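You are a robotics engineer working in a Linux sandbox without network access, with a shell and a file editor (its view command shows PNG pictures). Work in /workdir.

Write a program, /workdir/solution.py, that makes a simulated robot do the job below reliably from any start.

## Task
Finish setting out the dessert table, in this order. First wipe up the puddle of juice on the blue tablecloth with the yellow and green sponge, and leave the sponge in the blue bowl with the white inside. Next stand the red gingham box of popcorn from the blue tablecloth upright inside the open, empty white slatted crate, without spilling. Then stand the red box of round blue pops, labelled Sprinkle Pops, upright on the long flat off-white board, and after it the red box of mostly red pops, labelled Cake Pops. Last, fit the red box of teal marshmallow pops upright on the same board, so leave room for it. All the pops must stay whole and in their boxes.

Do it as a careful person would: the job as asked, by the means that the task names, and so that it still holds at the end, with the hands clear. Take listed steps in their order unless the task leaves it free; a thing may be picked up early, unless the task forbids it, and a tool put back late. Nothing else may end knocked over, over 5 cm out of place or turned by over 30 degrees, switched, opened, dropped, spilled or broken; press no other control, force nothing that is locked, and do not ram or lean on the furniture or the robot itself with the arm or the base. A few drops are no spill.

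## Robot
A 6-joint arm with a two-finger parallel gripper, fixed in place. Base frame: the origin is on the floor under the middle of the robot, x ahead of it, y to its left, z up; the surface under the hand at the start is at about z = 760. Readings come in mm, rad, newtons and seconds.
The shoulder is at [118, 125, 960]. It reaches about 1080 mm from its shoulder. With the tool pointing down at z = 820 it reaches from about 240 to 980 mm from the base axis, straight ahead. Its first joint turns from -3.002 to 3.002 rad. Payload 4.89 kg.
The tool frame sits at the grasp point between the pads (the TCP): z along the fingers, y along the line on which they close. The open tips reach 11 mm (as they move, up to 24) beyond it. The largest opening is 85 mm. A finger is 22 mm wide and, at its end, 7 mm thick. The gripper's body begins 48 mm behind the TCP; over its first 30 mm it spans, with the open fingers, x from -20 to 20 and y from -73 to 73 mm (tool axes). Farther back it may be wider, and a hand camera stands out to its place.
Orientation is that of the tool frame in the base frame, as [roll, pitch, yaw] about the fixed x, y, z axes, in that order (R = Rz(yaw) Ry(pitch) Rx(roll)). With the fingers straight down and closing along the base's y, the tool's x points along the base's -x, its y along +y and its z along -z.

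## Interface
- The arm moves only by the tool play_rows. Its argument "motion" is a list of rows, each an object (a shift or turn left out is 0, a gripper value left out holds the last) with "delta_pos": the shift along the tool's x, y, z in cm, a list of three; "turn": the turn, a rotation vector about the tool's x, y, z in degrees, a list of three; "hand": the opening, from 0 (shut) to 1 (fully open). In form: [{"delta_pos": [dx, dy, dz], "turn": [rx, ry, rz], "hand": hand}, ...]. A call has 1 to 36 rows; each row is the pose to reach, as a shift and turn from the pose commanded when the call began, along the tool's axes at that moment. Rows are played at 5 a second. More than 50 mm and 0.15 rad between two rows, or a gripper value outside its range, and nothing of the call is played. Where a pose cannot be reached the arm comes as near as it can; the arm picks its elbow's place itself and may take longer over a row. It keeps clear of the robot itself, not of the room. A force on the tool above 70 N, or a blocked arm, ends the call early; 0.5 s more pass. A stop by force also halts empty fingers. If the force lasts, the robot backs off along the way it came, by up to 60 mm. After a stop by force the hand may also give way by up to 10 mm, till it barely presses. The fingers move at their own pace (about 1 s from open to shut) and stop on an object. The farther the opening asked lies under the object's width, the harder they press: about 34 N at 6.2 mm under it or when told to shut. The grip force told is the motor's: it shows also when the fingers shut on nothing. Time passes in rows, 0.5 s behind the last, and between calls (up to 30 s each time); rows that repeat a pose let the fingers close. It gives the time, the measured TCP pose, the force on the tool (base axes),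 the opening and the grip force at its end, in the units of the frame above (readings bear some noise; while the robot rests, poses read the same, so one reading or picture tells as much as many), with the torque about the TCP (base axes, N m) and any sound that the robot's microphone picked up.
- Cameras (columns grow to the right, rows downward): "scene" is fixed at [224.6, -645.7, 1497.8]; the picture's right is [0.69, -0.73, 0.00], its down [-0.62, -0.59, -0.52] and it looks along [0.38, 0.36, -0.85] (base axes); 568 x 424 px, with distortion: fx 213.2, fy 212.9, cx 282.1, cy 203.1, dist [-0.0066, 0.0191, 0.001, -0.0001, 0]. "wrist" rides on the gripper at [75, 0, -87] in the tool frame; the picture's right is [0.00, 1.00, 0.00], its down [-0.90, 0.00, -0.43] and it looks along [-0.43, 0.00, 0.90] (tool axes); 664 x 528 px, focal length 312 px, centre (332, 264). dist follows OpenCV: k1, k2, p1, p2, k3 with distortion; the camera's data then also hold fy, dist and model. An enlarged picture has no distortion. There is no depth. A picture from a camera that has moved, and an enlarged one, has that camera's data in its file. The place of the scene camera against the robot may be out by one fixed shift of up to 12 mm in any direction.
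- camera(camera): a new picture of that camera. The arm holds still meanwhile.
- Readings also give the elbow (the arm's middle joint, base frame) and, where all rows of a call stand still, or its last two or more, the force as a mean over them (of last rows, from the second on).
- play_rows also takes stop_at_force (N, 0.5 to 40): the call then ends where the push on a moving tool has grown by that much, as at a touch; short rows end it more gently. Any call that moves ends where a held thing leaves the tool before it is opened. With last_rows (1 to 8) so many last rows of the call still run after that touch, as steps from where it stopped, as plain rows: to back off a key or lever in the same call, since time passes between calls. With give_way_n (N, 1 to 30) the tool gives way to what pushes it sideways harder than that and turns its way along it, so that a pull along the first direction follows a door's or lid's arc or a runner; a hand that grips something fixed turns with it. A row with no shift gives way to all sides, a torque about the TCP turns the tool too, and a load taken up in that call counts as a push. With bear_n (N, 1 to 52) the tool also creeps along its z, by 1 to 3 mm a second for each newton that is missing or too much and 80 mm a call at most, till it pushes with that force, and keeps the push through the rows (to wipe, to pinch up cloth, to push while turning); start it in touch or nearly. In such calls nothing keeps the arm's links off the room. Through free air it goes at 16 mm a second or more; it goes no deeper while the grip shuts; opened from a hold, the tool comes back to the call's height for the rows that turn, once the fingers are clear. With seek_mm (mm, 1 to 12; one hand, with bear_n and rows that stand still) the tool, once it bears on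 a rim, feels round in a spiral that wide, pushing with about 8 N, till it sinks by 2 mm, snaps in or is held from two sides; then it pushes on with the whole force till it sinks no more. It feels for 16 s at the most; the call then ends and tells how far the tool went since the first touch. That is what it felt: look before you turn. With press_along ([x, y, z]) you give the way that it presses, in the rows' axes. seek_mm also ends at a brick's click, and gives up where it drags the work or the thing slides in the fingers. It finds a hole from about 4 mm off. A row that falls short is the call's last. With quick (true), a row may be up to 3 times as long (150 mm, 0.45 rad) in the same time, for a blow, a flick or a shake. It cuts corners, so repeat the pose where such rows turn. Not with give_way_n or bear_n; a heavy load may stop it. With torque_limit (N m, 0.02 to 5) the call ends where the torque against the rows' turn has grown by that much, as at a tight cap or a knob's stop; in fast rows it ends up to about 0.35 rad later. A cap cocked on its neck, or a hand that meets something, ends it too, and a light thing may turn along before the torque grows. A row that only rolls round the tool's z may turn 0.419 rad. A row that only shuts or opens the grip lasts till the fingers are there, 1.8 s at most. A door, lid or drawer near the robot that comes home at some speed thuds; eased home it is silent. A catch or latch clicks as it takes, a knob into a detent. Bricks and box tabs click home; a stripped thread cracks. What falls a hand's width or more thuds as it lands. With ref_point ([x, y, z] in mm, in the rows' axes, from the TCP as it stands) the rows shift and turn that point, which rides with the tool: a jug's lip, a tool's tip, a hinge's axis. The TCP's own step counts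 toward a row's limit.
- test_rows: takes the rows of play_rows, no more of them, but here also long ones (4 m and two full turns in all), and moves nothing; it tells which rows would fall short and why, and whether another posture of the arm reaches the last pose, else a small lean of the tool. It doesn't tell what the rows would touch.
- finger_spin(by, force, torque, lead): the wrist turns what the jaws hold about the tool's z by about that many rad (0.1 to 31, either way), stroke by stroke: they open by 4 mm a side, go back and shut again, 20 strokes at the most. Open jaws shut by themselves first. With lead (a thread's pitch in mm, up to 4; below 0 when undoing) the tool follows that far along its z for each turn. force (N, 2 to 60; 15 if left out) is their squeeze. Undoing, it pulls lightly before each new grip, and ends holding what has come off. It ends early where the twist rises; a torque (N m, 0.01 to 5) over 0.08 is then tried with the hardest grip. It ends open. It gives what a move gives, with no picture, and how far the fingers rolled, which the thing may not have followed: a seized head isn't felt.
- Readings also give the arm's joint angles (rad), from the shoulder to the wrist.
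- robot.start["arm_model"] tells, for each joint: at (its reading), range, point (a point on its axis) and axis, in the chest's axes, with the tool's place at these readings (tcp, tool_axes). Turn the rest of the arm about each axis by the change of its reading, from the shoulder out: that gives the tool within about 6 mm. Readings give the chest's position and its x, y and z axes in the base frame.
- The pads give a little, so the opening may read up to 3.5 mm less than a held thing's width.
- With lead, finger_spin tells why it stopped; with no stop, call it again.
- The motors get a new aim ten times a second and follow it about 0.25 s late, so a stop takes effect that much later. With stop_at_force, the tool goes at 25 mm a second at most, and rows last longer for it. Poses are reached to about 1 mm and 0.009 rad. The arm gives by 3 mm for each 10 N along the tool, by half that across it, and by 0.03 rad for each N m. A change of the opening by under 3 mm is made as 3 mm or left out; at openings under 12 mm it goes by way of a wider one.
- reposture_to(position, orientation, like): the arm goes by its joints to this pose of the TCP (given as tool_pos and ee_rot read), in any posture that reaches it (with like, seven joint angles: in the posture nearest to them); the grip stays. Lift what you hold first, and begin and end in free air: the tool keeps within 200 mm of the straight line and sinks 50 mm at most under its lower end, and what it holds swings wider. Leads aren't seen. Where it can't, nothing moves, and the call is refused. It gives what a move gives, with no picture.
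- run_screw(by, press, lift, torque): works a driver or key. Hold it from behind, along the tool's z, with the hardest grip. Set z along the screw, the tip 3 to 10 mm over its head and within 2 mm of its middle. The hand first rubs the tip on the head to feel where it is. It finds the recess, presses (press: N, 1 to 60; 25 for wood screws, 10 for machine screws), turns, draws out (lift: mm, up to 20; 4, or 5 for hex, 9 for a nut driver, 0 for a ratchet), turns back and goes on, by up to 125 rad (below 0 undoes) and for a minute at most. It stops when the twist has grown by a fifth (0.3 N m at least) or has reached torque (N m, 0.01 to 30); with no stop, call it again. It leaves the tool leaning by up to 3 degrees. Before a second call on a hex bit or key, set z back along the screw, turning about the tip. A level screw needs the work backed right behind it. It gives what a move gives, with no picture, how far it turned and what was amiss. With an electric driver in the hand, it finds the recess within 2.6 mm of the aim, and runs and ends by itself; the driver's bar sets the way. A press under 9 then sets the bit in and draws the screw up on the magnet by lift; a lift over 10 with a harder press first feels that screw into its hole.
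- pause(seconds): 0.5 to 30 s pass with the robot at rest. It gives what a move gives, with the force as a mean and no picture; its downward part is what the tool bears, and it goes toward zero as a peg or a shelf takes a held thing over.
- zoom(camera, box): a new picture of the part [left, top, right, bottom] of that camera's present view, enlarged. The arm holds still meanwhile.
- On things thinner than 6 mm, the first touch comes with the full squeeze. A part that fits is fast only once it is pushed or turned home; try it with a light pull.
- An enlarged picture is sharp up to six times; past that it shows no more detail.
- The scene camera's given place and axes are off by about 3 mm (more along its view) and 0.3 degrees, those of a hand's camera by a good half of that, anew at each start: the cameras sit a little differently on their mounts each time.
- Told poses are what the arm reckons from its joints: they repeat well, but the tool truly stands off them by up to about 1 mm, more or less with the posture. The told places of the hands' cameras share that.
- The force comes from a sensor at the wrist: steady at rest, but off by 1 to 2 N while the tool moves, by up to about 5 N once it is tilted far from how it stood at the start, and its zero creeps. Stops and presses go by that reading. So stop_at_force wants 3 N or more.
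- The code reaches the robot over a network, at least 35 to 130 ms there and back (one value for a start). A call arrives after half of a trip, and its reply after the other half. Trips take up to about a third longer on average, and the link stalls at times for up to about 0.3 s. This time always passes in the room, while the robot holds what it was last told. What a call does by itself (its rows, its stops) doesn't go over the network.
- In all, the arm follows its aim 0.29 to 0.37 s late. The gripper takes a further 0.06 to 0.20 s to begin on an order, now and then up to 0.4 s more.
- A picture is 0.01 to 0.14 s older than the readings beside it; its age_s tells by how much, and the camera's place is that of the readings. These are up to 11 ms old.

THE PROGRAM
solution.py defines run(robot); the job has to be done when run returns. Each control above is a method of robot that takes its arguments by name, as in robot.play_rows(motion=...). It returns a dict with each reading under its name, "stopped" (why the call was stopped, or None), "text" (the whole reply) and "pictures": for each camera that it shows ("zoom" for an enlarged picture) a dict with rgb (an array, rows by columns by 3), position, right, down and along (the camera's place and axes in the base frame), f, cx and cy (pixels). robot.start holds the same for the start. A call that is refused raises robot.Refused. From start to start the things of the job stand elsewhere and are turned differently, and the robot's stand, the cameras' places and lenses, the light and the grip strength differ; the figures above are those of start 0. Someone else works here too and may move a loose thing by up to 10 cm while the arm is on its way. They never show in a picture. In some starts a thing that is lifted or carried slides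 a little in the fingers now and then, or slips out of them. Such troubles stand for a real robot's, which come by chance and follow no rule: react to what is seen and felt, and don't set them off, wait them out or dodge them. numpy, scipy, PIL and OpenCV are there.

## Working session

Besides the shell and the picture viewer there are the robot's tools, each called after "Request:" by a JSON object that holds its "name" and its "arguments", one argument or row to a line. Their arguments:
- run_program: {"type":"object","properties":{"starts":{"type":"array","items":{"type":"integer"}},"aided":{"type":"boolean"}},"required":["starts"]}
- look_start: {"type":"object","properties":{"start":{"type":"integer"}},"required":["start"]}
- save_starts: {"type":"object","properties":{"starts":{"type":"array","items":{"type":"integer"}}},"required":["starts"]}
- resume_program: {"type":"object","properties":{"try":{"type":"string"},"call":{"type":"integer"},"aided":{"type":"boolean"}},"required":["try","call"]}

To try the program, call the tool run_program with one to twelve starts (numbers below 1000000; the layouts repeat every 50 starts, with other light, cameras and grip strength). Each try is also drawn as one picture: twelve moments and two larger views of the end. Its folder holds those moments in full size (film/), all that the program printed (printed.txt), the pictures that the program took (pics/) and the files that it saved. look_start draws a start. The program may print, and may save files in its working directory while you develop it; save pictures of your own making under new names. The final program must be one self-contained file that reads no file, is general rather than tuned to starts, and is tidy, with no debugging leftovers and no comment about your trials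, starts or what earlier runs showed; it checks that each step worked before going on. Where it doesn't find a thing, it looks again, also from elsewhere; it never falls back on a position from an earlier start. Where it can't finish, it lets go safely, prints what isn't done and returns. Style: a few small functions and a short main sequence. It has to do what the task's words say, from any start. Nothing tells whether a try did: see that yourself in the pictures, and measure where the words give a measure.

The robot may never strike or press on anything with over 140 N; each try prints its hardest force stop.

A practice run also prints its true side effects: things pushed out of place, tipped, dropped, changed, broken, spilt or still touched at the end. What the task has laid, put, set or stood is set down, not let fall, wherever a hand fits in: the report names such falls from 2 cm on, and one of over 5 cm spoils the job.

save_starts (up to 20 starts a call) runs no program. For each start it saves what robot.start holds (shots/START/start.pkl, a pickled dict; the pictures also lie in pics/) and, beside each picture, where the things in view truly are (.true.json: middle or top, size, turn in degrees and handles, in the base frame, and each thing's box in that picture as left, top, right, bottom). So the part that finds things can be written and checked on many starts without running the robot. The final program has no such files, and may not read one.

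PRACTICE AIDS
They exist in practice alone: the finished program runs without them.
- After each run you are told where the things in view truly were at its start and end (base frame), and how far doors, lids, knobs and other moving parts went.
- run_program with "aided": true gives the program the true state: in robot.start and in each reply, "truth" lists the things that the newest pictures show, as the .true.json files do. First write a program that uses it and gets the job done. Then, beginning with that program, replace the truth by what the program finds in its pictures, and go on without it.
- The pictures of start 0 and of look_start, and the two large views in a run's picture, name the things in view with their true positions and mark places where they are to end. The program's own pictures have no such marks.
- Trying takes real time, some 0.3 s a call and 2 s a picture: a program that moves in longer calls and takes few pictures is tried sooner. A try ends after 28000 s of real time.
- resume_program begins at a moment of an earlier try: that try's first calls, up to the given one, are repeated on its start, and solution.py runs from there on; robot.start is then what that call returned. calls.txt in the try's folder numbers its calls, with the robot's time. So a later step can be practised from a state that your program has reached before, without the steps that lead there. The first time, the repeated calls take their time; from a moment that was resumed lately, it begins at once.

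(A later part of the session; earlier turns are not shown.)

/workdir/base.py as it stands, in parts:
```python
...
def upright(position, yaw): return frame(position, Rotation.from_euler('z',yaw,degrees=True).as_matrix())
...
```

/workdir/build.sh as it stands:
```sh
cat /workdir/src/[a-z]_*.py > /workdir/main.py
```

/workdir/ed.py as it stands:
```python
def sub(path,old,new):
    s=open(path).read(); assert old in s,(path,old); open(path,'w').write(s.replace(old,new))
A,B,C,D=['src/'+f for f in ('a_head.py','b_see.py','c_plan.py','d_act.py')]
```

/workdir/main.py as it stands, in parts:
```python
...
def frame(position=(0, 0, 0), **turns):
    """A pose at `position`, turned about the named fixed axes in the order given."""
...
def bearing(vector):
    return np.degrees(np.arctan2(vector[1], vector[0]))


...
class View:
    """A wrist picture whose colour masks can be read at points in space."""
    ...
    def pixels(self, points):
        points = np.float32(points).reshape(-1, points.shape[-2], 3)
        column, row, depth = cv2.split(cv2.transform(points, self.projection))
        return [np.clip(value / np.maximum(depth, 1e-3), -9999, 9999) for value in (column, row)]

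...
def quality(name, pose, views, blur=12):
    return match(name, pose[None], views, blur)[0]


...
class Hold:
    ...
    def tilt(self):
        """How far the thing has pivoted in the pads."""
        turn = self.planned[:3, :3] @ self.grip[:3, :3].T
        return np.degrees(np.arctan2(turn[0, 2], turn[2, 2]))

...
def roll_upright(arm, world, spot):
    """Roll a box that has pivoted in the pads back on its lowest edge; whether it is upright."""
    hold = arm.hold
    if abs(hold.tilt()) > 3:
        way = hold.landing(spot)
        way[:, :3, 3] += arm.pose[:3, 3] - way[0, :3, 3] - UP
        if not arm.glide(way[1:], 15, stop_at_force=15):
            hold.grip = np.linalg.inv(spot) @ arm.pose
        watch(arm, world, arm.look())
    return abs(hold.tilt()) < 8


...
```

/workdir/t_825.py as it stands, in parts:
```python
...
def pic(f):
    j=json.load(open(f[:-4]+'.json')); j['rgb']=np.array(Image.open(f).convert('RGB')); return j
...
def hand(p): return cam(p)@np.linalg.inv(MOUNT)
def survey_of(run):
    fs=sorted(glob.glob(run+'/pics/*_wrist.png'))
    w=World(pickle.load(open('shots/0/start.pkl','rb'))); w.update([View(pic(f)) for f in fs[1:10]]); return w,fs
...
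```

```bash
cd /workdir; python - <<'E'
from ed import *
sub(D,'''    """Roll a box that has pivoted in the pads back on its lowest edge; whether it is upright."""
    hold = arm.hold
    if abs(hold.tilt()) > 3:''','''    """Roll a box that has pivoted in the pads back on its lowest edge; whether it is upright.
    Let go at even a slight tilt, it would rock its pops against the hand."""
    hold = arm.hold
    if abs(hold.tilt()) > 1:''')
E
sh build.sh; cp main.py solution.py; diff good_047.py solution.py
```

```text
1160c1160,1161
<     """Roll a box that has pivoted in the pads back on its lowest edge; whether it is upright."""
---
>     """Roll a box that has pivoted in the pads back on its lowest edge; whether it is upright.
>     Let go at even a slight tilt, it would rock its pops against the hand."""
1162c1163
<     if abs(hold.tilt()) > 3:
---
>     if abs(hold.tilt()) > 1:
```

Request:
{"name": "run_program", "arguments": {
  "starts": [988,944,945,946,947,948,949,950,951,952,953,954]
}}

```text
start 988: the program ran to its end; ended at 484 s after 223 calls; force stops 0; side effects: none; picture: runs/051_start988/film.png
truly, at the start (base frame, mm): sponge middle [360.0, -203.0, 776.0]; spare bowl top [618.0, 34.0, 768.0], turned -134.0 degrees; gingham popcorn box middle [115.0, -480.0, 842.0], turned -166.0 degrees; right popcorn crate top [577.0, -832.0, 766.0], turned -157.0 degrees; sprinkle pop box middle [615.0, -403.0, 816.0], turned -135.0 degrees; long white board middle [839.0, -517.0, 764.0], turned -135.0 degrees; cake pop box middle [707.0, -240.0, 816.0], turned -135.0 degrees; marshmallow pop box middle [403.0, -403.0, 816.0], turned -135.0 degrees; marshmallow pop middle [359.0, -428.0, 864.0], turned -134.0 degrees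; marshmallow pop middle [388.0, -440.0, 865.0], turned -136.0 degrees; marshmallow pop middle [404.0, -425.0, 868.0], turned -135.0 degrees; marshmallow pop middle [376.0, -411.0, 859.0], turned -134.0 degrees; marshmallow pop middle [391.0, -395.0, 865.0], turned -135.0 degrees; marshmallow pop middle [420.0, -408.0, 866.0], turned -135.0 degrees; marshmallow pop middle [407.0, -378.0, 864.0], turned -135.0 degrees; marshmallow pop middle [436.0, -392.0, 862.0], turned -134.0 degrees
truly, at the end (base frame, mm): sponge middle [617.0, 31.0, 784.0]; gingham popcorn box middle [575.0, -828.0, 848.0], turned -68.0 degrees; sprinkle pop box middle [757.0, -597.0, 825.0], turned 135.0 degrees; long white board middle [839.0, -517.0, 764.0], turned -135.0 degrees; cake pop box middle [924.0, -431.0, 825.0], turned 135.0 degrees; marshmallow pop box middle [839.0, -513.0, 825.0], turned 136.0 degrees; blue sprinkle cake pop middle [728.0, -601.0, 882.0], turned 135.0 degrees; blue sprinkle cake pop middle [750.0, -624.0, 883.0], turned 140.0 degrees; blue sprinkle cake pop middle [747.0, -567.0, 873.0], turned 143.0 degrees; blue sprinkle cake pop middle [772.0, -645.0, 884.0], turned 137.0 degrees; chocolate cake pop middle [770.0, -591.0, 869.0], turned 134.0 degrees; marshmallow pop middle [802.0, -498.0, 874.0], turned 136.0 degrees; marshmallow pop middle [817.0, -514.0, 877.0], turned 137.0 degrees; marshmallow pop middle [834.0, -530.0, 875.0], turned 137.0 degrees; marshmallow pop middle [813.0, -469.0, 873.0], turned 137.0 degrees; wrapped sailboat biscuit middle [595.0, -645.0, 831.0], turned -168.0 degrees
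The dessert table is set out.

start 944: the program ran to its end; ended at 405 s after 181 calls; force stops 0; side effects: none; picture: runs/051_start944/film.png
truly, at the start (base frame, mm): sponge middle [296.0, -244.0, 776.0]; spare bowl top [859.0, 278.0, 768.0], turned 40.0 degrees; gingham popcorn box middle [281.0, -470.0, 842.0], turned 109.0 degrees; sprinkle pop box middle [686.0, -332.0, 816.0], turned -135.0 degrees; long white board middle [909.0, -447.0, 764.0], turned -135.0 degrees; cake pop box middle [778.0, -170.0, 816.0], turned -135.0 degrees; marshmallow pop box middle [474.0, -332.0, 816.0], turned -135.0 degrees
truly, at the end (base frame, mm): sponge middle [859.0, 275.0, 784.0]; gingham popcorn box middle [649.0, -759.0, 848.0], turned 114.0 degrees; sprinkle pop box middle [829.0, -530.0, 825.0], turned 133.0 degrees; long white board middle [909.0, -447.0, 764.0], turned -135.0 degrees; cake pop box middle [998.0, -363.0, 825.0], turned 135.0 degrees; marshmallow pop box middle [913.0, -446.0, 825.0], turned 134.0 degrees; blue sprinkle cake pop middle [800.0, -533.0, 882.0], turned 133.0 degrees; blue sprinkle cake pop middle [822.0, -557.0, 883.0], turned 134.0 degrees; blue sprinkle cake pop middle [820.0, -500.0, 873.0], turned 134.0 degrees; blue sprinkle cake pop middle [843.0, -579.0, 884.0], turned 134.0 degrees; chocolate cake pop middle [843.0, -524.0, 869.0], turned 133.0 degrees; marshmallow pop middle [877.0, -430.0, 874.0], turned 133.0 degrees; marshmallow pop middle [891.0, -446.0, 877.0], turned 134.0 degrees; marshmallow pop middle [907.0, -462.0, 875.0], turned 134.0 degrees; wrapped sailboat biscuit middle [666.0, -574.0, 831.0], turned -168.0 degrees; marshmallow pop middle [889.0, -401.0, 873.0], turned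 135.0 degrees
truly, parts that move: right large pinwheel vanes turns from 0 (shut) to 360 (open) degrees: -0 at the start, -0 to -0 on the way, -0 at the end; right medium pinwheel vanes turns from 0 (shut) to 360 (open) degrees: 0 at the start, 0 to 0 on the way, 0 at the end
The dessert table is set out.

start 945: the program ran to its end; ended at 399 s after 192 calls; force stops 0; side effects: none; picture: runs/051_start945/film.png
truly, at the start (base frame, mm): sponge middle [297.0, -263.0, 776.0]; spare bowl top [686.0, -7.0, 768.0], turned -135.0 degrees; gingham popcorn box middle [207.0, -492.0, 842.0], turned 105.0 degrees; sprinkle pop box middle [615.0, -474.0, 816.0], turned -135.0 degrees; long white board middle [839.0, -588.0, 764.0], turned -135.0 degrees; cake pop box middle [707.0, -311.0, 816.0], turned -135.0 degrees; marshmallow pop box middle [403.0, -474.0, 816.0], turned -135.0 degrees; red cake pop middle [700.0, -298.0, 855.0], turned -135.0 degrees; red cake pop middle [730.0, -268.0, 861.0], turned -136.0 degrees; red cake pop middle [722.0, -320.0, 864.0], turned -135.0 degrees; blue sprinkle cake pop middle [697.0, -345.0, 863.0], turned -136.0 degrees; red cake pop middle [747.0, -294.0, 862.0], turned -134.0 degrees; marshmallow pop middle [425.0, -433.0, 859.0], turned -136.0 degrees; chocolate cake pop middle [609.0, -460.0, 860.0], turned -135.0 degrees; blue sprinkle cake pop middle [664.0, -459.0, 875.0], turned -134.0 degrees; serving bowl middle [686.0, -7.0, 810.0], turned -135.0 degrees
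truly, at the end (base frame, mm): sponge middle [681.0, -9.0, 784.0]; gingham popcorn box middle [573.0, -897.0, 848.0], turned 113.0 degrees; sprinkle pop box middle [754.0, -671.0, 825.0], turned 133.0 degrees; long white board middle [839.0, -588.0, 764.0], turned -135.0 degrees; cake pop box middle [921.0, -503.0, 825.0], turned 135.0 degrees; marshmallow pop box middle [836.0, -586.0, 825.0], turned 134.0 degrees; blue sprinkle cake pop middle [725.0, -675.0, 882.0], turned 132.0 degrees; blue sprinkle cake pop middle [745.0, -641.0, 873.0], turned 130.0 degrees; blue sprinkle cake pop middle [747.0, -698.0, 883.0], turned 133.0 degrees; marshmallow pop middle [799.0, -570.0, 874.0], turned 134.0 degrees; blue sprinkle cake pop middle [767.0, -720.0, 884.0], turned 135.0 degrees; marshmallow pop middle [814.0, -586.0, 877.0], turned 135.0 degrees; chocolate cake pop middle [768.0, -665.0, 869.0], turned 133.0 degrees; marshmallow pop middle [812.0, -541.0, 873.0], turned 135.0 degrees; marshmallow pop middle [830.0, -602.0, 875.0], turned 134.0 degrees; marshmallow pop middle [829.0, -558.0, 868.0], turned 135.0 degrees
The dessert table is set out.

start 946: the program ran to its end; ended at 425 s after 187 calls; force stops 0; side effects: none; picture: runs/051_start946/film.png
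truly, at the start (base frame, mm): sponge middle [302.0, -299.0, 776.0]; spare bowl top [721.0, 99.0, 768.0], turned -135.0 degrees; gingham popcorn box middle [204.0, -398.0, 842.0], turned 164.0 degrees; sprinkle pop box middle [651.0, -368.0, 816.0], turned -135.0 degrees; long white board middle [874.0, -482.0, 764.0], turned -135.0 degrees; cake pop box middle [743.0, -205.0, 816.0], turned -135.0 degrees; marshmallow pop box middle [438.0, -368.0, 816.0], turned -135.0 degrees; blue sprinkle cake pop middle [732.0, -239.0, 863.0], turned -136.0 degrees; red cake pop middle [736.0, -192.0, 855.0], turned -135.0 degrees; red cake pop middle [757.0, -214.0, 864.0], turned -135.0 degrees; red cake pop middle [765.0, -162.0, 861.0], turned -136.0 degrees; blue sprinkle cake pop middle [699.0, -352.0, 875.0], turned -134.0 degrees; red cake pop middle [782.0, -188.0, 862.0], turned -134.0 degrees; chocolate cake pop middle [644.0, -354.0, 860.0], turned -135.0 degrees; marshmallow pop middle [460.0, -327.0, 859.0], turned -136.0 degrees; blue sprinkle cake pop middle [677.0, -374.0, 874.0], turned -135.0 degrees
truly, at the end (base frame, mm): sponge middle [716.0, 99.0, 785.0]; spare bowl top [721.0, 99.0, 768.0], turned -135.0 degrees; gingham popcorn box middle [611.0, -798.0, 848.0], turned -65.0 degrees; sprinkle pop box middle [787.0, -567.0, 825.0], turned 135.0 degrees; long white board middle [874.0, -482.0, 764.0], turned -135.0 degrees; cake pop box middle [956.0, -401.0, 825.0], turned 135.0 degrees; marshmallow pop box middle [871.0, -484.0, 825.0], turned 136.0 degrees; blue sprinkle cake pop middle [758.0, -571.0, 882.0], turned 135.0 degrees; blue sprinkle cake pop middle [781.0, -594.0, 883.0], turned 135.0 degrees; blue sprinkle cake pop middle [777.0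, -537.0, 873.0], turned 139.0 degrees; blue sprinkle cake pop middle [802.0, -615.0, 884.0], turned 136.0 degrees; chocolate cake pop middle [801.0, -561.0, 869.0], turned 135.0 degrees; marshmallow pop middle [834.0, -469.0, 874.0], turned 135.0 degrees; marshmallow pop middle [850.0, -485.0, 877.0], turned 137.0 degrees; marshmallow pop middle [866.0, -501.0, 875.0], turned 136.0 degrees; marshmallow pop middle [846.0, -440.0, 873.0], turned 137.0 degrees
truly, parts that move: right medium pinwheel vanes turns from 0 (shut) to 360 (open) degrees: 0 at the start, 0 to 0 on the way, 0 at the end
The dessert table is set out.

start 947: the program ran to its end; ended at 411 s after 192 calls; force stops 0; side effects: none; picture: runs/051_start947/film.png
truly, at the start (base frame, mm): sponge middle [224.0, -358.0, 776.0]; spare bowl top [651.0, 28.0, 768.0], turned -135.0 degrees; gingham popcorn box middle [173.0, -506.0, 842.0], turned -61.0 degrees; sprinkle pop box middle [580.0, -438.0, 816.0], turned -135.0 degrees; long white board middle [803.0, -553.0, 764.0], turned -135.0 degrees; cake pop box middle [672.0, -276.0, 816.0], turned -135.0 degrees; marshmallow pop box middle [368.0, -438.0, 816.0], turned -135.0 degrees; red cake pop middle [694.0, -233.0, 861.0], turned -136.0 degrees; red cake pop middle [665.0, -263.0, 855.0], turned -135.0 degrees; red cake pop middle [686.0, -285.0, 864.0], turned -135.0 degrees; blue sprinkle cake pop middle [661.0, -310.0, 863.0], turned -136.0 degrees; red cake pop middle [712.0, -259.0, 862.0], turned -134.0 degrees; marshmallow pop middle [389.0, -397.0, 859.0], turned -136.0 degrees; blue sprinkle cake pop middle [628.0, -423.0, 875.0], turned -134.0 degrees; chocolate cake pop middle [573.0, -425.0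, 860.0], turned -135.0 degrees; marshmallow pop middle [372.0, -414.0, 864.0], turned -135.0 degrees
truly, at the end (base frame, mm): sponge middle [649.0, 26.0, 784.0]; gingham popcorn box middle [540.0, -861.0, 848.0], turned 113.0 degrees; sprinkle pop box middle [720.0, -633.0, 825.0], turned 136.0 degrees; long white board middle [803.0, -553.0, 764.0], turned -135.0 degrees; cake pop box middle [887.0, -467.0, 825.0], turned 135.0 degrees; marshmallow pop box middle [803.0, -550.0, 825.0], turned 135.0 degrees; blue sprinkle cake pop middle [691.0, -637.0, 882.0], turned 136.0 degrees; blue sprinkle cake pop middle [714.0, -659.0, 883.0], turned 136.0 degrees; blue sprinkle cake pop middle [710.0, -603.0, 873.0], turned 137.0 degrees; blue sprinkle cake pop middle [736.0, -680.0, 884.0], turned 137.0 degrees; chocolate cake pop middle [733.0, -626.0, 869.0], turned 136.0 degrees; marshmallow pop middle [766.0, -534.0, 874.0], turned 135.0 degrees; marshmallow pop middle [782.0, -550.0, 877.0], turned 135.0 degrees; marshmallow pop middle [798.0, -566.0, 874.0], turned 135.0 degrees; marshmallow pop middle [779.0, -505.0, 873.0], turned 136.0 degrees; marshmallow pop middle [796.0, -523.0, 868.0], turned 135.0 degrees
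The dessert table is set out.

start 948: the program ran to its end; ended at 459 s after 210 calls; force stops 0; side effects: none; picture: runs/051_start948/film.png
truly, at the start (base frame, mm): sponge middle [233.0, -298.0, 776.0]; spare bowl top [707.0, 116.0, 768.0], turned -47.0 degrees; gingham popcorn box middle [140.0, -479.0, 842.0], turned 98.0 degrees; right popcorn crate top [612.0, -797.0, 766.0], turned -157.0 degrees; sprinkle pop box middle [651.0, -368.0, 816.0], turned -135.0 degrees; long white board middle [874.0, -482.0, 764.0], turned -135.0 degrees; cake pop box middle [743.0, -205.0, 816.0], turned -135.0 degrees; marshmallow pop box middle [438.0, -368.0, 816.0], turned -135.0 degrees; marshmallow pop middle [394.0, -392.0, 864.0], turned -134.0 degrees; wrapped lifebuoy biscuit middle [288.0, -694.0, 831.0], turned -164.0 degrees; marshmallow pop middle [423.0, -405.0, 865.0], turned -136.0 degrees; marshmallow pop middle [411.0, -375.0, 859.0], turned -134.0 degrees; wrapped lifebuoy biscuit middle [289.0, -694.0, 813.0], turned -167.0 degrees; marshmallow pop middle [439.0, -389.0, 868.0], turned -135.0 degrees; wrapped sailboat biscuit middle [289.0, -694.0, 795.0], turned -168.0 degrees; marshmallow pop middle [426.0, -359.0, 865.0], turned -135.0 degrees
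truly, at the end (base frame, mm): gingham popcorn box middle [610.0, -795.0, 848.0], turned -67.0 degrees; sprinkle pop box middle [789.0, -562.0, 825.0], turned 135.0 degrees; long white board middle [874.0, -482.0, 764.0], turned -135.0 degrees; cake pop box middle [955.0, -393.0, 825.0], turned 135.0 degrees; marshmallow pop box middle [873.0, -477.0, 825.0], turned 135.0 degrees; blue sprinkle cake pop middle [761.0, -566.0, 882.0], turned 134.0 degrees; blue sprinkle cake pop middle [783.0, -588.0, 883.0], turned 135.0 degrees; blue sprinkle cake pop middle [780.0, -532.0, 873.0], turned 142.0 degrees; blue sprinkle cake pop middle [804.0, -610.0, 884.0], turned 136.0 degrees; chocolate cake pop middle [803.0, -555.0, 869.0], turned 134.0 degrees; marshmallow pop middle [836.0, -462.0, 874.0], turned 135.0 degrees; marshmallow pop middle [851.0, -478.0, 877.0], turned 136.0 degrees; marshmallow pop middle [867.0, -494.0, 875.0], turned 136.0 degrees; marshmallow pop middle [848.0, -433.0, 873.0], turned 136.0 degrees; wrapped sailboat biscuit middle [631.0, -609.0, 831.0], turned -168.0 degrees; marshmallow pop middle [865.0, -450.0, 868.0], turned 136.0 degrees
The dessert table is set out.

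start 949: the program ran to its end; ended at 404 s after 188 calls; force stops 0; side effects: none; picture: runs/051_start949/film.png
truly, at the start (base frame, mm): sponge middle [137.0, -366.0, 776.0]; gingham popcorn box middle [108.0, -542.0, 842.0], turned 87.0 degrees; right popcorn crate top [577.0, -832.0, 766.0], turned -157.0 degrees; sprinkle pop box middle [615.0, -403.0, 816.0], turned -135.0 degrees; long white board middle [839.0, -517.0, 764.0], turned -135.0 degrees; cake pop box middle [707.0, -240.0, 816.0], turned -135.0 degrees; marshmallow pop box middle [403.0, -403.0, 816.0], turned -135.0 degrees; marshmallow pop middle [407.0, -378.0, 864.0], turned -135.0 degrees; marshmallow pop middle [391.0, -395.0, 865.0], turned -135.0 degrees; marshmallow pop middle [425.0, -362.0, 859.0], turned -136.0 degrees; marshmallow pop middle [420.0, -408.0, 866.0], turned -135.0 degrees; marshmallow pop middle [404.0, -425.0, 868.0], turned -135.0 degrees; marshmallow pop middle [376.0, -411.0, 859.0], turned -134.0 degrees; marshmallow pop middle [436.0, -392.0, 862.0], turned -134.0 degrees; marshmallow pop middle [359.0, -428.0, 864.0], turned -134.0 degrees; marshmallow pop middle [388.0, -440.0, 865.0], turned -136.0 degrees
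truly, at the end (base frame, mm): sponge middle [745.0, 181.0, 784.0]; gingham popcorn box middle [577.0, -834.0, 848.0], turned 113.0 degrees; sprinkle pop box middle [757.0, -598.0, 825.0], turned 135.0 degrees; long white board middle [839.0, -517.0, 764.0], turned -135.0 degrees; cake pop box middle [926.0, -431.0, 825.0], turned 134.0 degrees; marshmallow pop box middle [843.0, -515.0, 825.0], turned 136.0 degrees; blue sprinkle cake pop middle [728.0, -602.0, 882.0], turned 134.0 degrees; blue sprinkle cake pop middle [750.0, -625.0, 883.0], turned 135.0 degrees; blue sprinkle cake pop middle [747.0, -568.0, 873.0], turned 142.0 degrees; blue sprinkle cake pop middle [772.0, -646.0, 884.0], turned 136.0 degrees; chocolate cake pop middle [770.0, -592.0, 869.0], turned 134.0 degrees; marshmallow pop middle [806.0, -500.0, 874.0], turned 135.0 degrees; marshmallow pop middle [821.0, -516.0, 877.0], turned 136.0 degrees; marshmallow pop middle [838.0, -532.0, 874.0], turned 136.0 degrees; marshmallow pop middle [818.0, -471.0, 873.0], turned 137.0 degrees; wrapped sailboat biscuit middle [595.0, -645.0, 831.0], turned -168.0 degrees
truly, parts that move: right medium pinwheel vanes turns from 0 (shut) to 360 (open) degrees: 0 at the start, 0 to 0 on the way, 0 at the end
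The dessert table is set out.

start 950: the program ran to its end; ended at 437 s after 198 calls; force stops 0; side effects: none; picture: runs/051_start950/film.png
truly, at the start (base frame, mm): sponge middle [208.0, -293.0, 776.0]; gingham popcorn box middle [46.0, -457.0, 842.0], turned -52.0 degrees; right popcorn crate top [577.0, -832.0, 766.0], turned -157.0 degrees; sprinkle pop box middle [615.0, -403.0, 816.0], turned -135.0 degrees; long white board middle [839.0, -517.0, 764.0], turned -135.0 degrees; cake pop box middle [707.0, -240.0, 816.0], turned -135.0 degrees; marshmallow pop box middle [403.0, -403.0, 816.0], turned -135.0 degrees; marshmallow pop middle [359.0, -428.0, 864.0], turned -134.0 degrees; marshmallow pop middle [388.0, -440.0, 865.0], turned -136.0 degrees; marshmallow pop middle [376.0, -411.0, 859.0], turned -134.0 degrees; marshmallow pop middle [391.0, -395.0, 865.0], turned -135.0 degrees; marshmallow pop middle [404.0, -425.0, 868.0], turned -135.0 degrees; marshmallow pop middle [407.0, -378.0, 864.0], turned -135.0 degrees; marshmallow pop middle [420.0, -408.0, 866.0], turned -135.0 degrees; wrapped lifebuoy biscuit middle [253.0, -729.0, 831.0], turned -164.0 degrees; side plate middle [-42.0, -651.0, 770.0], turned -135.0 degrees
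truly, at the end (base frame, mm): gingham popcorn box middle [576.0, -829.0, 848.0], turned 114.0 degrees; sprinkle pop box middle [755.0, -597.0, 825.0], turned 132.0 degrees; long white board middle [839.0, -517.0, 764.0], turned -135.0 degrees; cake pop box middle [921.0, -434.0, 825.0], turned 134.0 degrees; marshmallow pop box middle [838.0, -518.0, 825.0], turned 134.0 degrees; blue sprinkle cake pop middle [726.0, -600.0, 882.0], turned 132.0 degrees; blue sprinkle cake pop middle [747.0, -623.0, 883.0], turned 133.0 degrees; blue sprinkle cake pop middle [746.0, -567.0, 873.0], turned 139.0 degrees; blue sprinkle cake pop middle [767.0, -646.0, 884.0], turned 134.0 degrees; chocolate cake pop middle [768.0, -591.0, 869.0], turned 132.0 degrees; marshmallow pop middle [801.0, -502.0, 874.0], turned 134.0 degrees; marshmallow pop middle [816.0, -518.0, 877.0], turned 135.0 degrees; marshmallow pop middle [832.0, -534.0, 874.0], turned 135.0 degrees; marshmallow pop middle [814.0, -473.0, 873.0], turned 135.0 degrees; wrapped sailboat biscuit middle [595.0, -645.0, 831.0], turned -168.0 degrees; marshmallow pop middle [831.0, -491.0, 868.0], turned 135.0 degrees
The dessert table is set out.

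start 951: the program ran to its end; ended at 429 s after 191 calls; force stops 0; side effects: none; picture: runs/051_start951/film.png
truly, at the start (base frame, mm): sponge middle [290.0, -344.0, 776.0]; spare bowl top [617.0, 43.0, 768.0], turned -38.0 degrees; gingham popcorn box middle [71.0, -494.0, 842.0], turned 117.0 degrees; right popcorn crate top [577.0, -832.0, 766.0], turned -157.0 degrees; sprinkle pop box middle [615.0, -403.0, 816.0], turned -135.0 degrees; long white board middle [839.0, -517.0, 764.0], turned -135.0 degrees; cake pop box middle [707.0, -240.0, 816.0], turned -135.0 degrees; marshmallow pop box middle [403.0, -403.0, 816.0], turned -135.0 degrees; marshmallow pop middle [420.0, -408.0, 866.0], turned -135.0 degrees; marshmallow pop middle [404.0, -425.0, 868.0], turned -135.0 degrees; marshmallow pop middle [407.0, -378.0, 864.0], turned -135.0 degrees; marshmallow pop middle [436.0, -392.0, 862.0], turned -134.0 degrees; marshmallow pop middle [391.0, -395.0, 865.0], turned -135.0 degrees; marshmallow pop middle [425.0, -362.0, 859.0], turned -136.0 degrees; marshmallow pop middle [388.0, -440.0, 865.0], turned -136.0 degrees; marshmallow pop middle [376.0, -411.0, 859.0], turned -134.0 degrees
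truly, at the end (base frame, mm): sponge middle [617.0, 39.0, 784.0]; spare bowl top [617.0, 43.0, 768.0], turned -38.0 degrees; gingham popcorn box middle [577.0, -828.0, 848.0], turned -67.0 degrees; sprinkle pop box middle [757.0, -599.0, 825.0], turned 135.0 degrees; long white board middle [839.0, -517.0, 764.0], turned -135.0 degrees; cake pop box middle [924.0, -431.0, 825.0], turned 135.0 degrees; marshmallow pop box middle [838.0, -514.0, 825.0], turned 135.0 degrees; blue sprinkle cake pop middle [729.0, -603.0, 882.0], turned 134.0 degrees; blue sprinkle cake pop middle [751.0, -625.0, 883.0], turned 135.0 degrees; blue sprinkle cake pop middle [748.0, -569.0, 873.0], turned 140.0 degrees; blue sprinkle cake pop middle [773.0, -647.0, 884.0], turned 136.0 degrees; chocolate cake pop middle [771.0, -593.0, 869.0], turned 134.0 degrees; marshmallow pop middle [801.0, -498.0, 874.0], turned 134.0 degrees; marshmallow pop middle [816.0, -515.0, 877.0], turned 135.0 degrees; marshmallow pop middle [833.0, -531.0, 874.0], turned 135.0 degrees; marshmallow pop middle [813.0, -469.0, 873.0], turned 133.0 degrees
truly, parts that move: right medium pinwheel vanes turns from 0 (shut) to 360 (open) degrees: 0 at the start, 0 to 0 on the way, 0 at the end
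The dessert table is set out.

start 952: the program ran to its end; ended at 402 s after 180 calls; force stops 0; side effects: none; picture: runs/051_start952/film.png
truly, at the start (base frame, mm): sponge middle [277.0, -317.0, 776.0]; spare bowl top [691.0, 128.0, 768.0], turned 140.0 degrees; gingham popcorn box middle [115.0, -542.0, 842.0], turned -148.0 degrees; right popcorn crate top [577.0, -832.0, 766.0], turned -157.0 degrees; sprinkle pop box middle [615.0, -403.0, 816.0], turned -135.0 degrees; long white board middle [839.0, -517.0, 764.0], turned -135.0 degrees; cake pop box middle [707.0, -240.0, 816.0], turned -135.0 degrees; marshmallow pop box middle [403.0, -403.0, 816.0], turned -135.0 degrees; marshmallow pop middle [359.0, -428.0, 864.0], turned -134.0 degrees; marshmallow pop middle [388.0, -440.0, 865.0], turned -136.0 degrees; marshmallow pop middle [376.0, -411.0, 859.0], turned -134.0 degrees; marshmallow pop middle [404.0, -425.0, 868.0], turned -135.0 degrees; marshmallow pop middle [391.0, -395.0, 865.0], turned -135.0 degrees; marshmallow pop middle [420.0, -408.0, 866.0], turned -135.0 degrees; marshmallow pop middle [407.0, -378.0, 864.0], turned -135.0 degrees; wrapped lifebuoy biscuit middle [253.0, -729.0, 831.0], turned -164.0 degrees
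truly, at the end (base frame, mm): gingham popcorn box middle [578.0, -835.0, 848.0], turned -67.0 degrees; sprinkle pop box middle [765.0, -605.0, 825.0], turned 134.0 degrees; long white board middle [839.0, -517.0, 764.0], turned -135.0 degrees; cake pop box middle [934.0, -438.0, 825.0], turned 136.0 degrees; marshmallow pop box middle [849.0, -521.0, 825.0], turned 136.0 degrees; blue sprinkle cake pop middle [737.0, -609.0, 882.0], turned 134.0 degrees; blue sprinkle cake pop middle [759.0, -632.0, 883.0], turned 135.0 degrees; blue sprinkle cake pop middle [756.0, -575.0, 873.0], turned 135.0 degrees; blue sprinkle cake pop middle [780.0, -653.0, 884.0], turned 136.0 degrees; chocolate cake pop middle [779.0, -599.0, 869.0], turned 134.0 degrees; marshmallow pop middle [812.0, -506.0, 874.0], turned 136.0 degrees; marshmallow pop middle [827.0, -522.0, 877.0], turned 136.0 degrees; marshmallow pop middle [824.0, -477.0, 873.0], turned 137.0 degrees; marshmallow pop middle [844.0, -538.0, 874.0], turned 136.0 degrees; wrapped sailboat biscuit middle [595.0, -645.0, 831.0], turned -168.0 degrees; marshmallow pop middle [841.0, -494.0, 868.0], turned 136.0 degrees
The dessert table is set out.

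start 953: the program ran to its end; ended at 424 s after 186 calls; force stops 0; side effects: none; picture: runs/051_start953/film.png
truly, at the start (base frame, mm): sponge middle [385.0, -204.0, 776.0]; spare bowl top [699.0, 116.0, 768.0], turned 44.0 degrees; gingham popcorn box middle [211.0, -300.0, 842.0], turned -38.0 degrees; sprinkle pop box middle [651.0, -368.0, 816.0], turned -135.0 degrees; long white board middle [874.0, -482.0, 764.0], turned -135.0 degrees; cake pop box middle [743.0, -205.0, 816.0], turned -135.0 degrees; marshmallow pop box middle [438.0, -368.0, 816.0], turned -135.0 degrees; red cake pop middle [765.0, -162.0, 861.0], turned -136.0 degrees; red cake pop middle [736.0, -192.0, 855.0], turned -135.0 degrees; red cake pop middle [782.0, -188.0, 862.0], turned -134.0 degrees; red cake pop middle [757.0, -214.0, 864.0], turned -135.0 degrees; blue sprinkle cake pop middle [732.0, -239.0, 863.0], turned -136.0 degrees; serving bowl middle [699.0, 116.0, 810.0], turned 44.0 degrees; marshmallow pop middle [460.0, -327.0, 859.0], turned -136.0 degrees; blue sprinkle cake pop middle [699.0, -352.0, 875.0], turned -134.0 degrees; chocolate cake pop middle [644.0, -354.0, 860.0], turned -135.0 degrees
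truly, at the end (base frame, mm): sponge middle [697.0, 115.0, 784.0]; gingham popcorn box middle [611.0, -793.0, 848.0], turned 113.0 degrees; sprinkle pop box middle [793.0, -567.0, 825.0], turned 135.0 degrees; long white board middle [874.0, -482.0, 764.0], turned -135.0 degrees; cake pop box middle [959.0, -401.0, 825.0], turned 135.0 degrees; marshmallow pop box middle [875.0, -483.0, 825.0], turned 134.0 degrees; blue sprinkle cake pop middle [764.0, -571.0, 882.0], turned 135.0 degrees; blue sprinkle cake pop middle [787.0, -593.0, 883.0], turned 136.0 degrees; blue sprinkle cake pop middle [782.0, -537.0, 873.0], turned 136.0 degrees; blue sprinkle cake pop middle [808.0, -614.0, 884.0], turned 137.0 degrees; chocolate cake pop middle [806.0, -561.0, 869.0], turned 135.0 degrees; marshmallow pop middle [838.0, -467.0, 874.0], turned 134.0 degrees; marshmallow pop middle [853.0, -484.0, 877.0], turned 134.0 degrees; marshmallow pop middle [869.0, -500.0, 875.0], turned 135.0 degrees; marshmallow pop middle [850.0, -439.0, 873.0], turned 135.0 degrees; wrapped sailboat biscuit middle [631.0, -609.0, 831.0], turned -168.0 degrees
truly, parts that move: right large pinwheel vanes turns from 0 (shut) to 360 (open) degrees: -0 at the start, -0 to -0 on the way, -0 at the end; right medium pinwheel vanes turns from 0 (shut) to 360 (open) degrees: 0 at the start, 0 to 0 on the way, 0 at the end
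The dessert table is set out.

start 954: the program ran to its end; ended at 432 s after 190 calls; force stops 0; side effects: none; picture: runs/051_start954/film.png
truly, at the start (base frame, mm): sponge middle [415.0, -238.0, 776.0]; gingham popcorn box middle [290.0, -342.0, 842.0], turned -123.0 degrees; sprinkle pop box middle [651.0, -438.0, 816.0], turned -135.0 degrees; long white board middle [874.0, -553.0, 764.0], turned -135.0 degrees; cake pop box middle [743.0, -276.0, 816.0], turned -135.0 degrees; marshmallow pop box middle [439.0, -438.0, 816.0], turned -135.0 degrees; marshmallow pop middle [439.0, -460.0, 868.0], turned -135.0 degrees; marshmallow pop middle [423.0, -475.0, 865.0], turned -136.0 degrees; marshmallow pop middle [426.0, -430.0, 865.0], turned -135.0 degrees; marshmallow pop middle [455.0, -444.0, 866.0], turned -135.0 degrees; marshmallow pop middle [394.0, -463.0, 864.0], turned -134.0 degrees; marshmallow pop middle [443.0, -414.0, 864.0], turned -135.0 degrees; marshmallow pop middle [411.0, -446.0, 859.0], turned -134.0 degrees; marshmallow pop middle [472.0, -427.0, 862.0], turned -134.0 degrees; marshmallow pop middle [460.0, -397.0, 859.0], turned -136.0 degrees; blue sprinkle cake pop middle [621.0, -448.0, 864.0], turned -134.0 degrees
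truly, at the end (base frame, mm): sponge middle [715.0, 29.0, 785.0]; gingham popcorn box middle [613.0, -866.0, 848.0], turned 114.0 degrees; sprinkle pop box middle [792.0, -638.0, 825.0], turned 133.0 degrees; long white board middle [874.0, -553.0, 764.0], turned -135.0 degrees; cake pop box middle [958.0, -471.0, 825.0], turned 134.0 degrees; marshmallow pop box middle [875.0, -554.0, 825.0], turned 135.0 degrees; blue sprinkle cake pop middle [764.0, -641.0, 882.0], turned 132.0 degrees; blue sprinkle cake pop middle [784.0, -608.0, 873.0], turned 135.0 degrees; blue sprinkle cake pop middle [785.0, -665.0, 883.0], turned 133.0 degrees; marshmallow pop middle [838.0, -539.0, 874.0], turned 134.0 degrees; blue sprinkle cake pop middle [806.0, -687.0, 884.0], turned 134.0 degrees; chocolate cake pop middle [806.0, -632.0, 869.0], turned 133.0 degrees; marshmallow pop middle [853.0, -555.0, 877.0], turned 135.0 degrees; marshmallow pop middle [850.0, -510.0, 873.0], turned 136.0 degrees; marshmallow pop middle [869.0, -571.0, 874.0], turned 135.0 degrees; wrapped sailboat biscuit middle [631.0, -680.0, 831.0], turned -168.0 degrees
The dessert table is set out.
```

```bash
cd /workdir; cp main.py good_051.py; cat > t_952.py <<'E'
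from t_825 import *
sheet=Image.new('RGB',(1600,1000))
for k,s in enumerate((948,950,952)):
    run='runs/051_start%d'%s
    w,fs=survey_of(run)
    print(s,w.things['board'][:3,3],bearing(w.things['board'][:3,0]),w.things['bowl'][:3,3])
    b=w.things['bowl'][:3,3]
    # last picture that looks into the bowl
    best=None
    for f in fs[12:]:
        v=View(pic(f)); c,r=[x.ravel()[0] for x in v.pixels(np.array([b+(0,0,30)]))]
        d=v.position-b
        if 80<c<580 and 60<r<400 and d[2]/np.linalg.norm(d)>0.6: best=f
    print(best,len(fs)); sheet.paste(Image.open(best).convert('RGB').resize((533,424)),(533*k,0))
sheet.paste(Image.open(fs[-1]).convert('RGB'),(0,440))
im=Image.open(sorted(glob.glob(run+'/film/*.png'))[-1]).convert('RGB'); sheet.paste(im.resize((880,550)),(680,440))
sheet.save('/tmp/s1.png')
B=frame((839,-517,760),z=45)
for d in range(-16,17,2): print(d,' '.join('%.2f'%quality('board',B@frame((0,d,0)),w.views,b) for b in (12,6,3,2)),'|',' '.join('%.2f'%quality('board',B@frame((0,d,0)),[v],3) for v in w.views))
E
python t_952.py
```

```text
948 [ 874.1 -478.1  760. ] 44.770917273543866 [709. 113. 760.]
runs/051_start948/pics/077_wrist.png 85
950 [ 838.3 -516.7  760. ] 44.977388551068486 [784. 232. 760.]
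runs/051_start950/pics/077_wrist.png 82
952 [ 846.2 -518.3  760. ] 44.977388551068486 [691. 122. 760.]
runs/051_start952/pics/071_wrist.png 75
-16 0.17 0.06 0.02 0.02 | 0.00 -0.00 0.01 0.04 0.07 0.01 0.02 0.02 0.00
-14 0.22 0.08 0.03 0.02 | 0.00 -0.00 0.01 0.06 0.10 0.01 0.03 0.01 0.01
-12 0.27 0.13 0.04 0.03 | 0.00 0.00 0.02 0.08 0.13 0.01 0.02 0.01 0.01
-10 0.34 0.19 0.07 0.04 | 0.00 0.02 0.05 0.14 0.14 0.02 0.06 0.05 0.04
-8 0.40 0.25 0.14 0.09 | 0.00 0.05 0.09 0.16 0.16 0.09 0.18 0.17 0.07
-6 0.44 0.29 0.18 0.13 | 0.00 0.07 0.11 0.13 0.20 0.16 0.26 0.21 0.06
-4 0.48 0.30 0.13 0.08 | 0.00 0.08 0.08 0.10 0.20 0.12 0.15 0.11 0.04
-2 0.50 0.30 0.12 0.07 | 0.00 0.10 0.07 0.12 0.14 0.10 0.12 0.09 0.06
0 0.44 0.26 0.14 0.10 | 0.00 0.09 0.09 0.12 0.06 0.13 0.25 0.19 0.04
2 0.34 0.19 0.12 0.09 | 0.00 0.05 0.08 0.09 0.02 0.10 0.23 0.18 0.04
4 0.26 0.15 0.06 0.03 | 0.00 0.01 0.05 0.06 0.01 0.08 0.09 0.07 0.02
6 0.20 0.10 0.02 0.01 | 0.00 -0.00 0.03 0.05 0.02 0.02 0.02 0.01 0.01
8 0.16 0.06 0.02 0.01 | 0.00 -0.00 0.02 0.06 0.01 0.01 0.02 0.01 0.01
10 0.13 0.06 0.02 0.01 | 0.00 -0.00 0.02 0.06 0.02 0.02 0.03 0.02 0.01
12 0.10 0.05 0.02 0.01 | 0.00 0.00 0.02 0.05 0.03 0.02 0.02 0.01 0.00
14 0.07 0.04 0.02 0.01 | 0.00 -0.00 0.01 0.05 0.04 0.01 0.01 0.01 0.00
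16 0.06 0.04 0.02 0.01 | 0.00 0.00 0.00 0.04 0.05 0.01 0.01 0.01 -0.00
```

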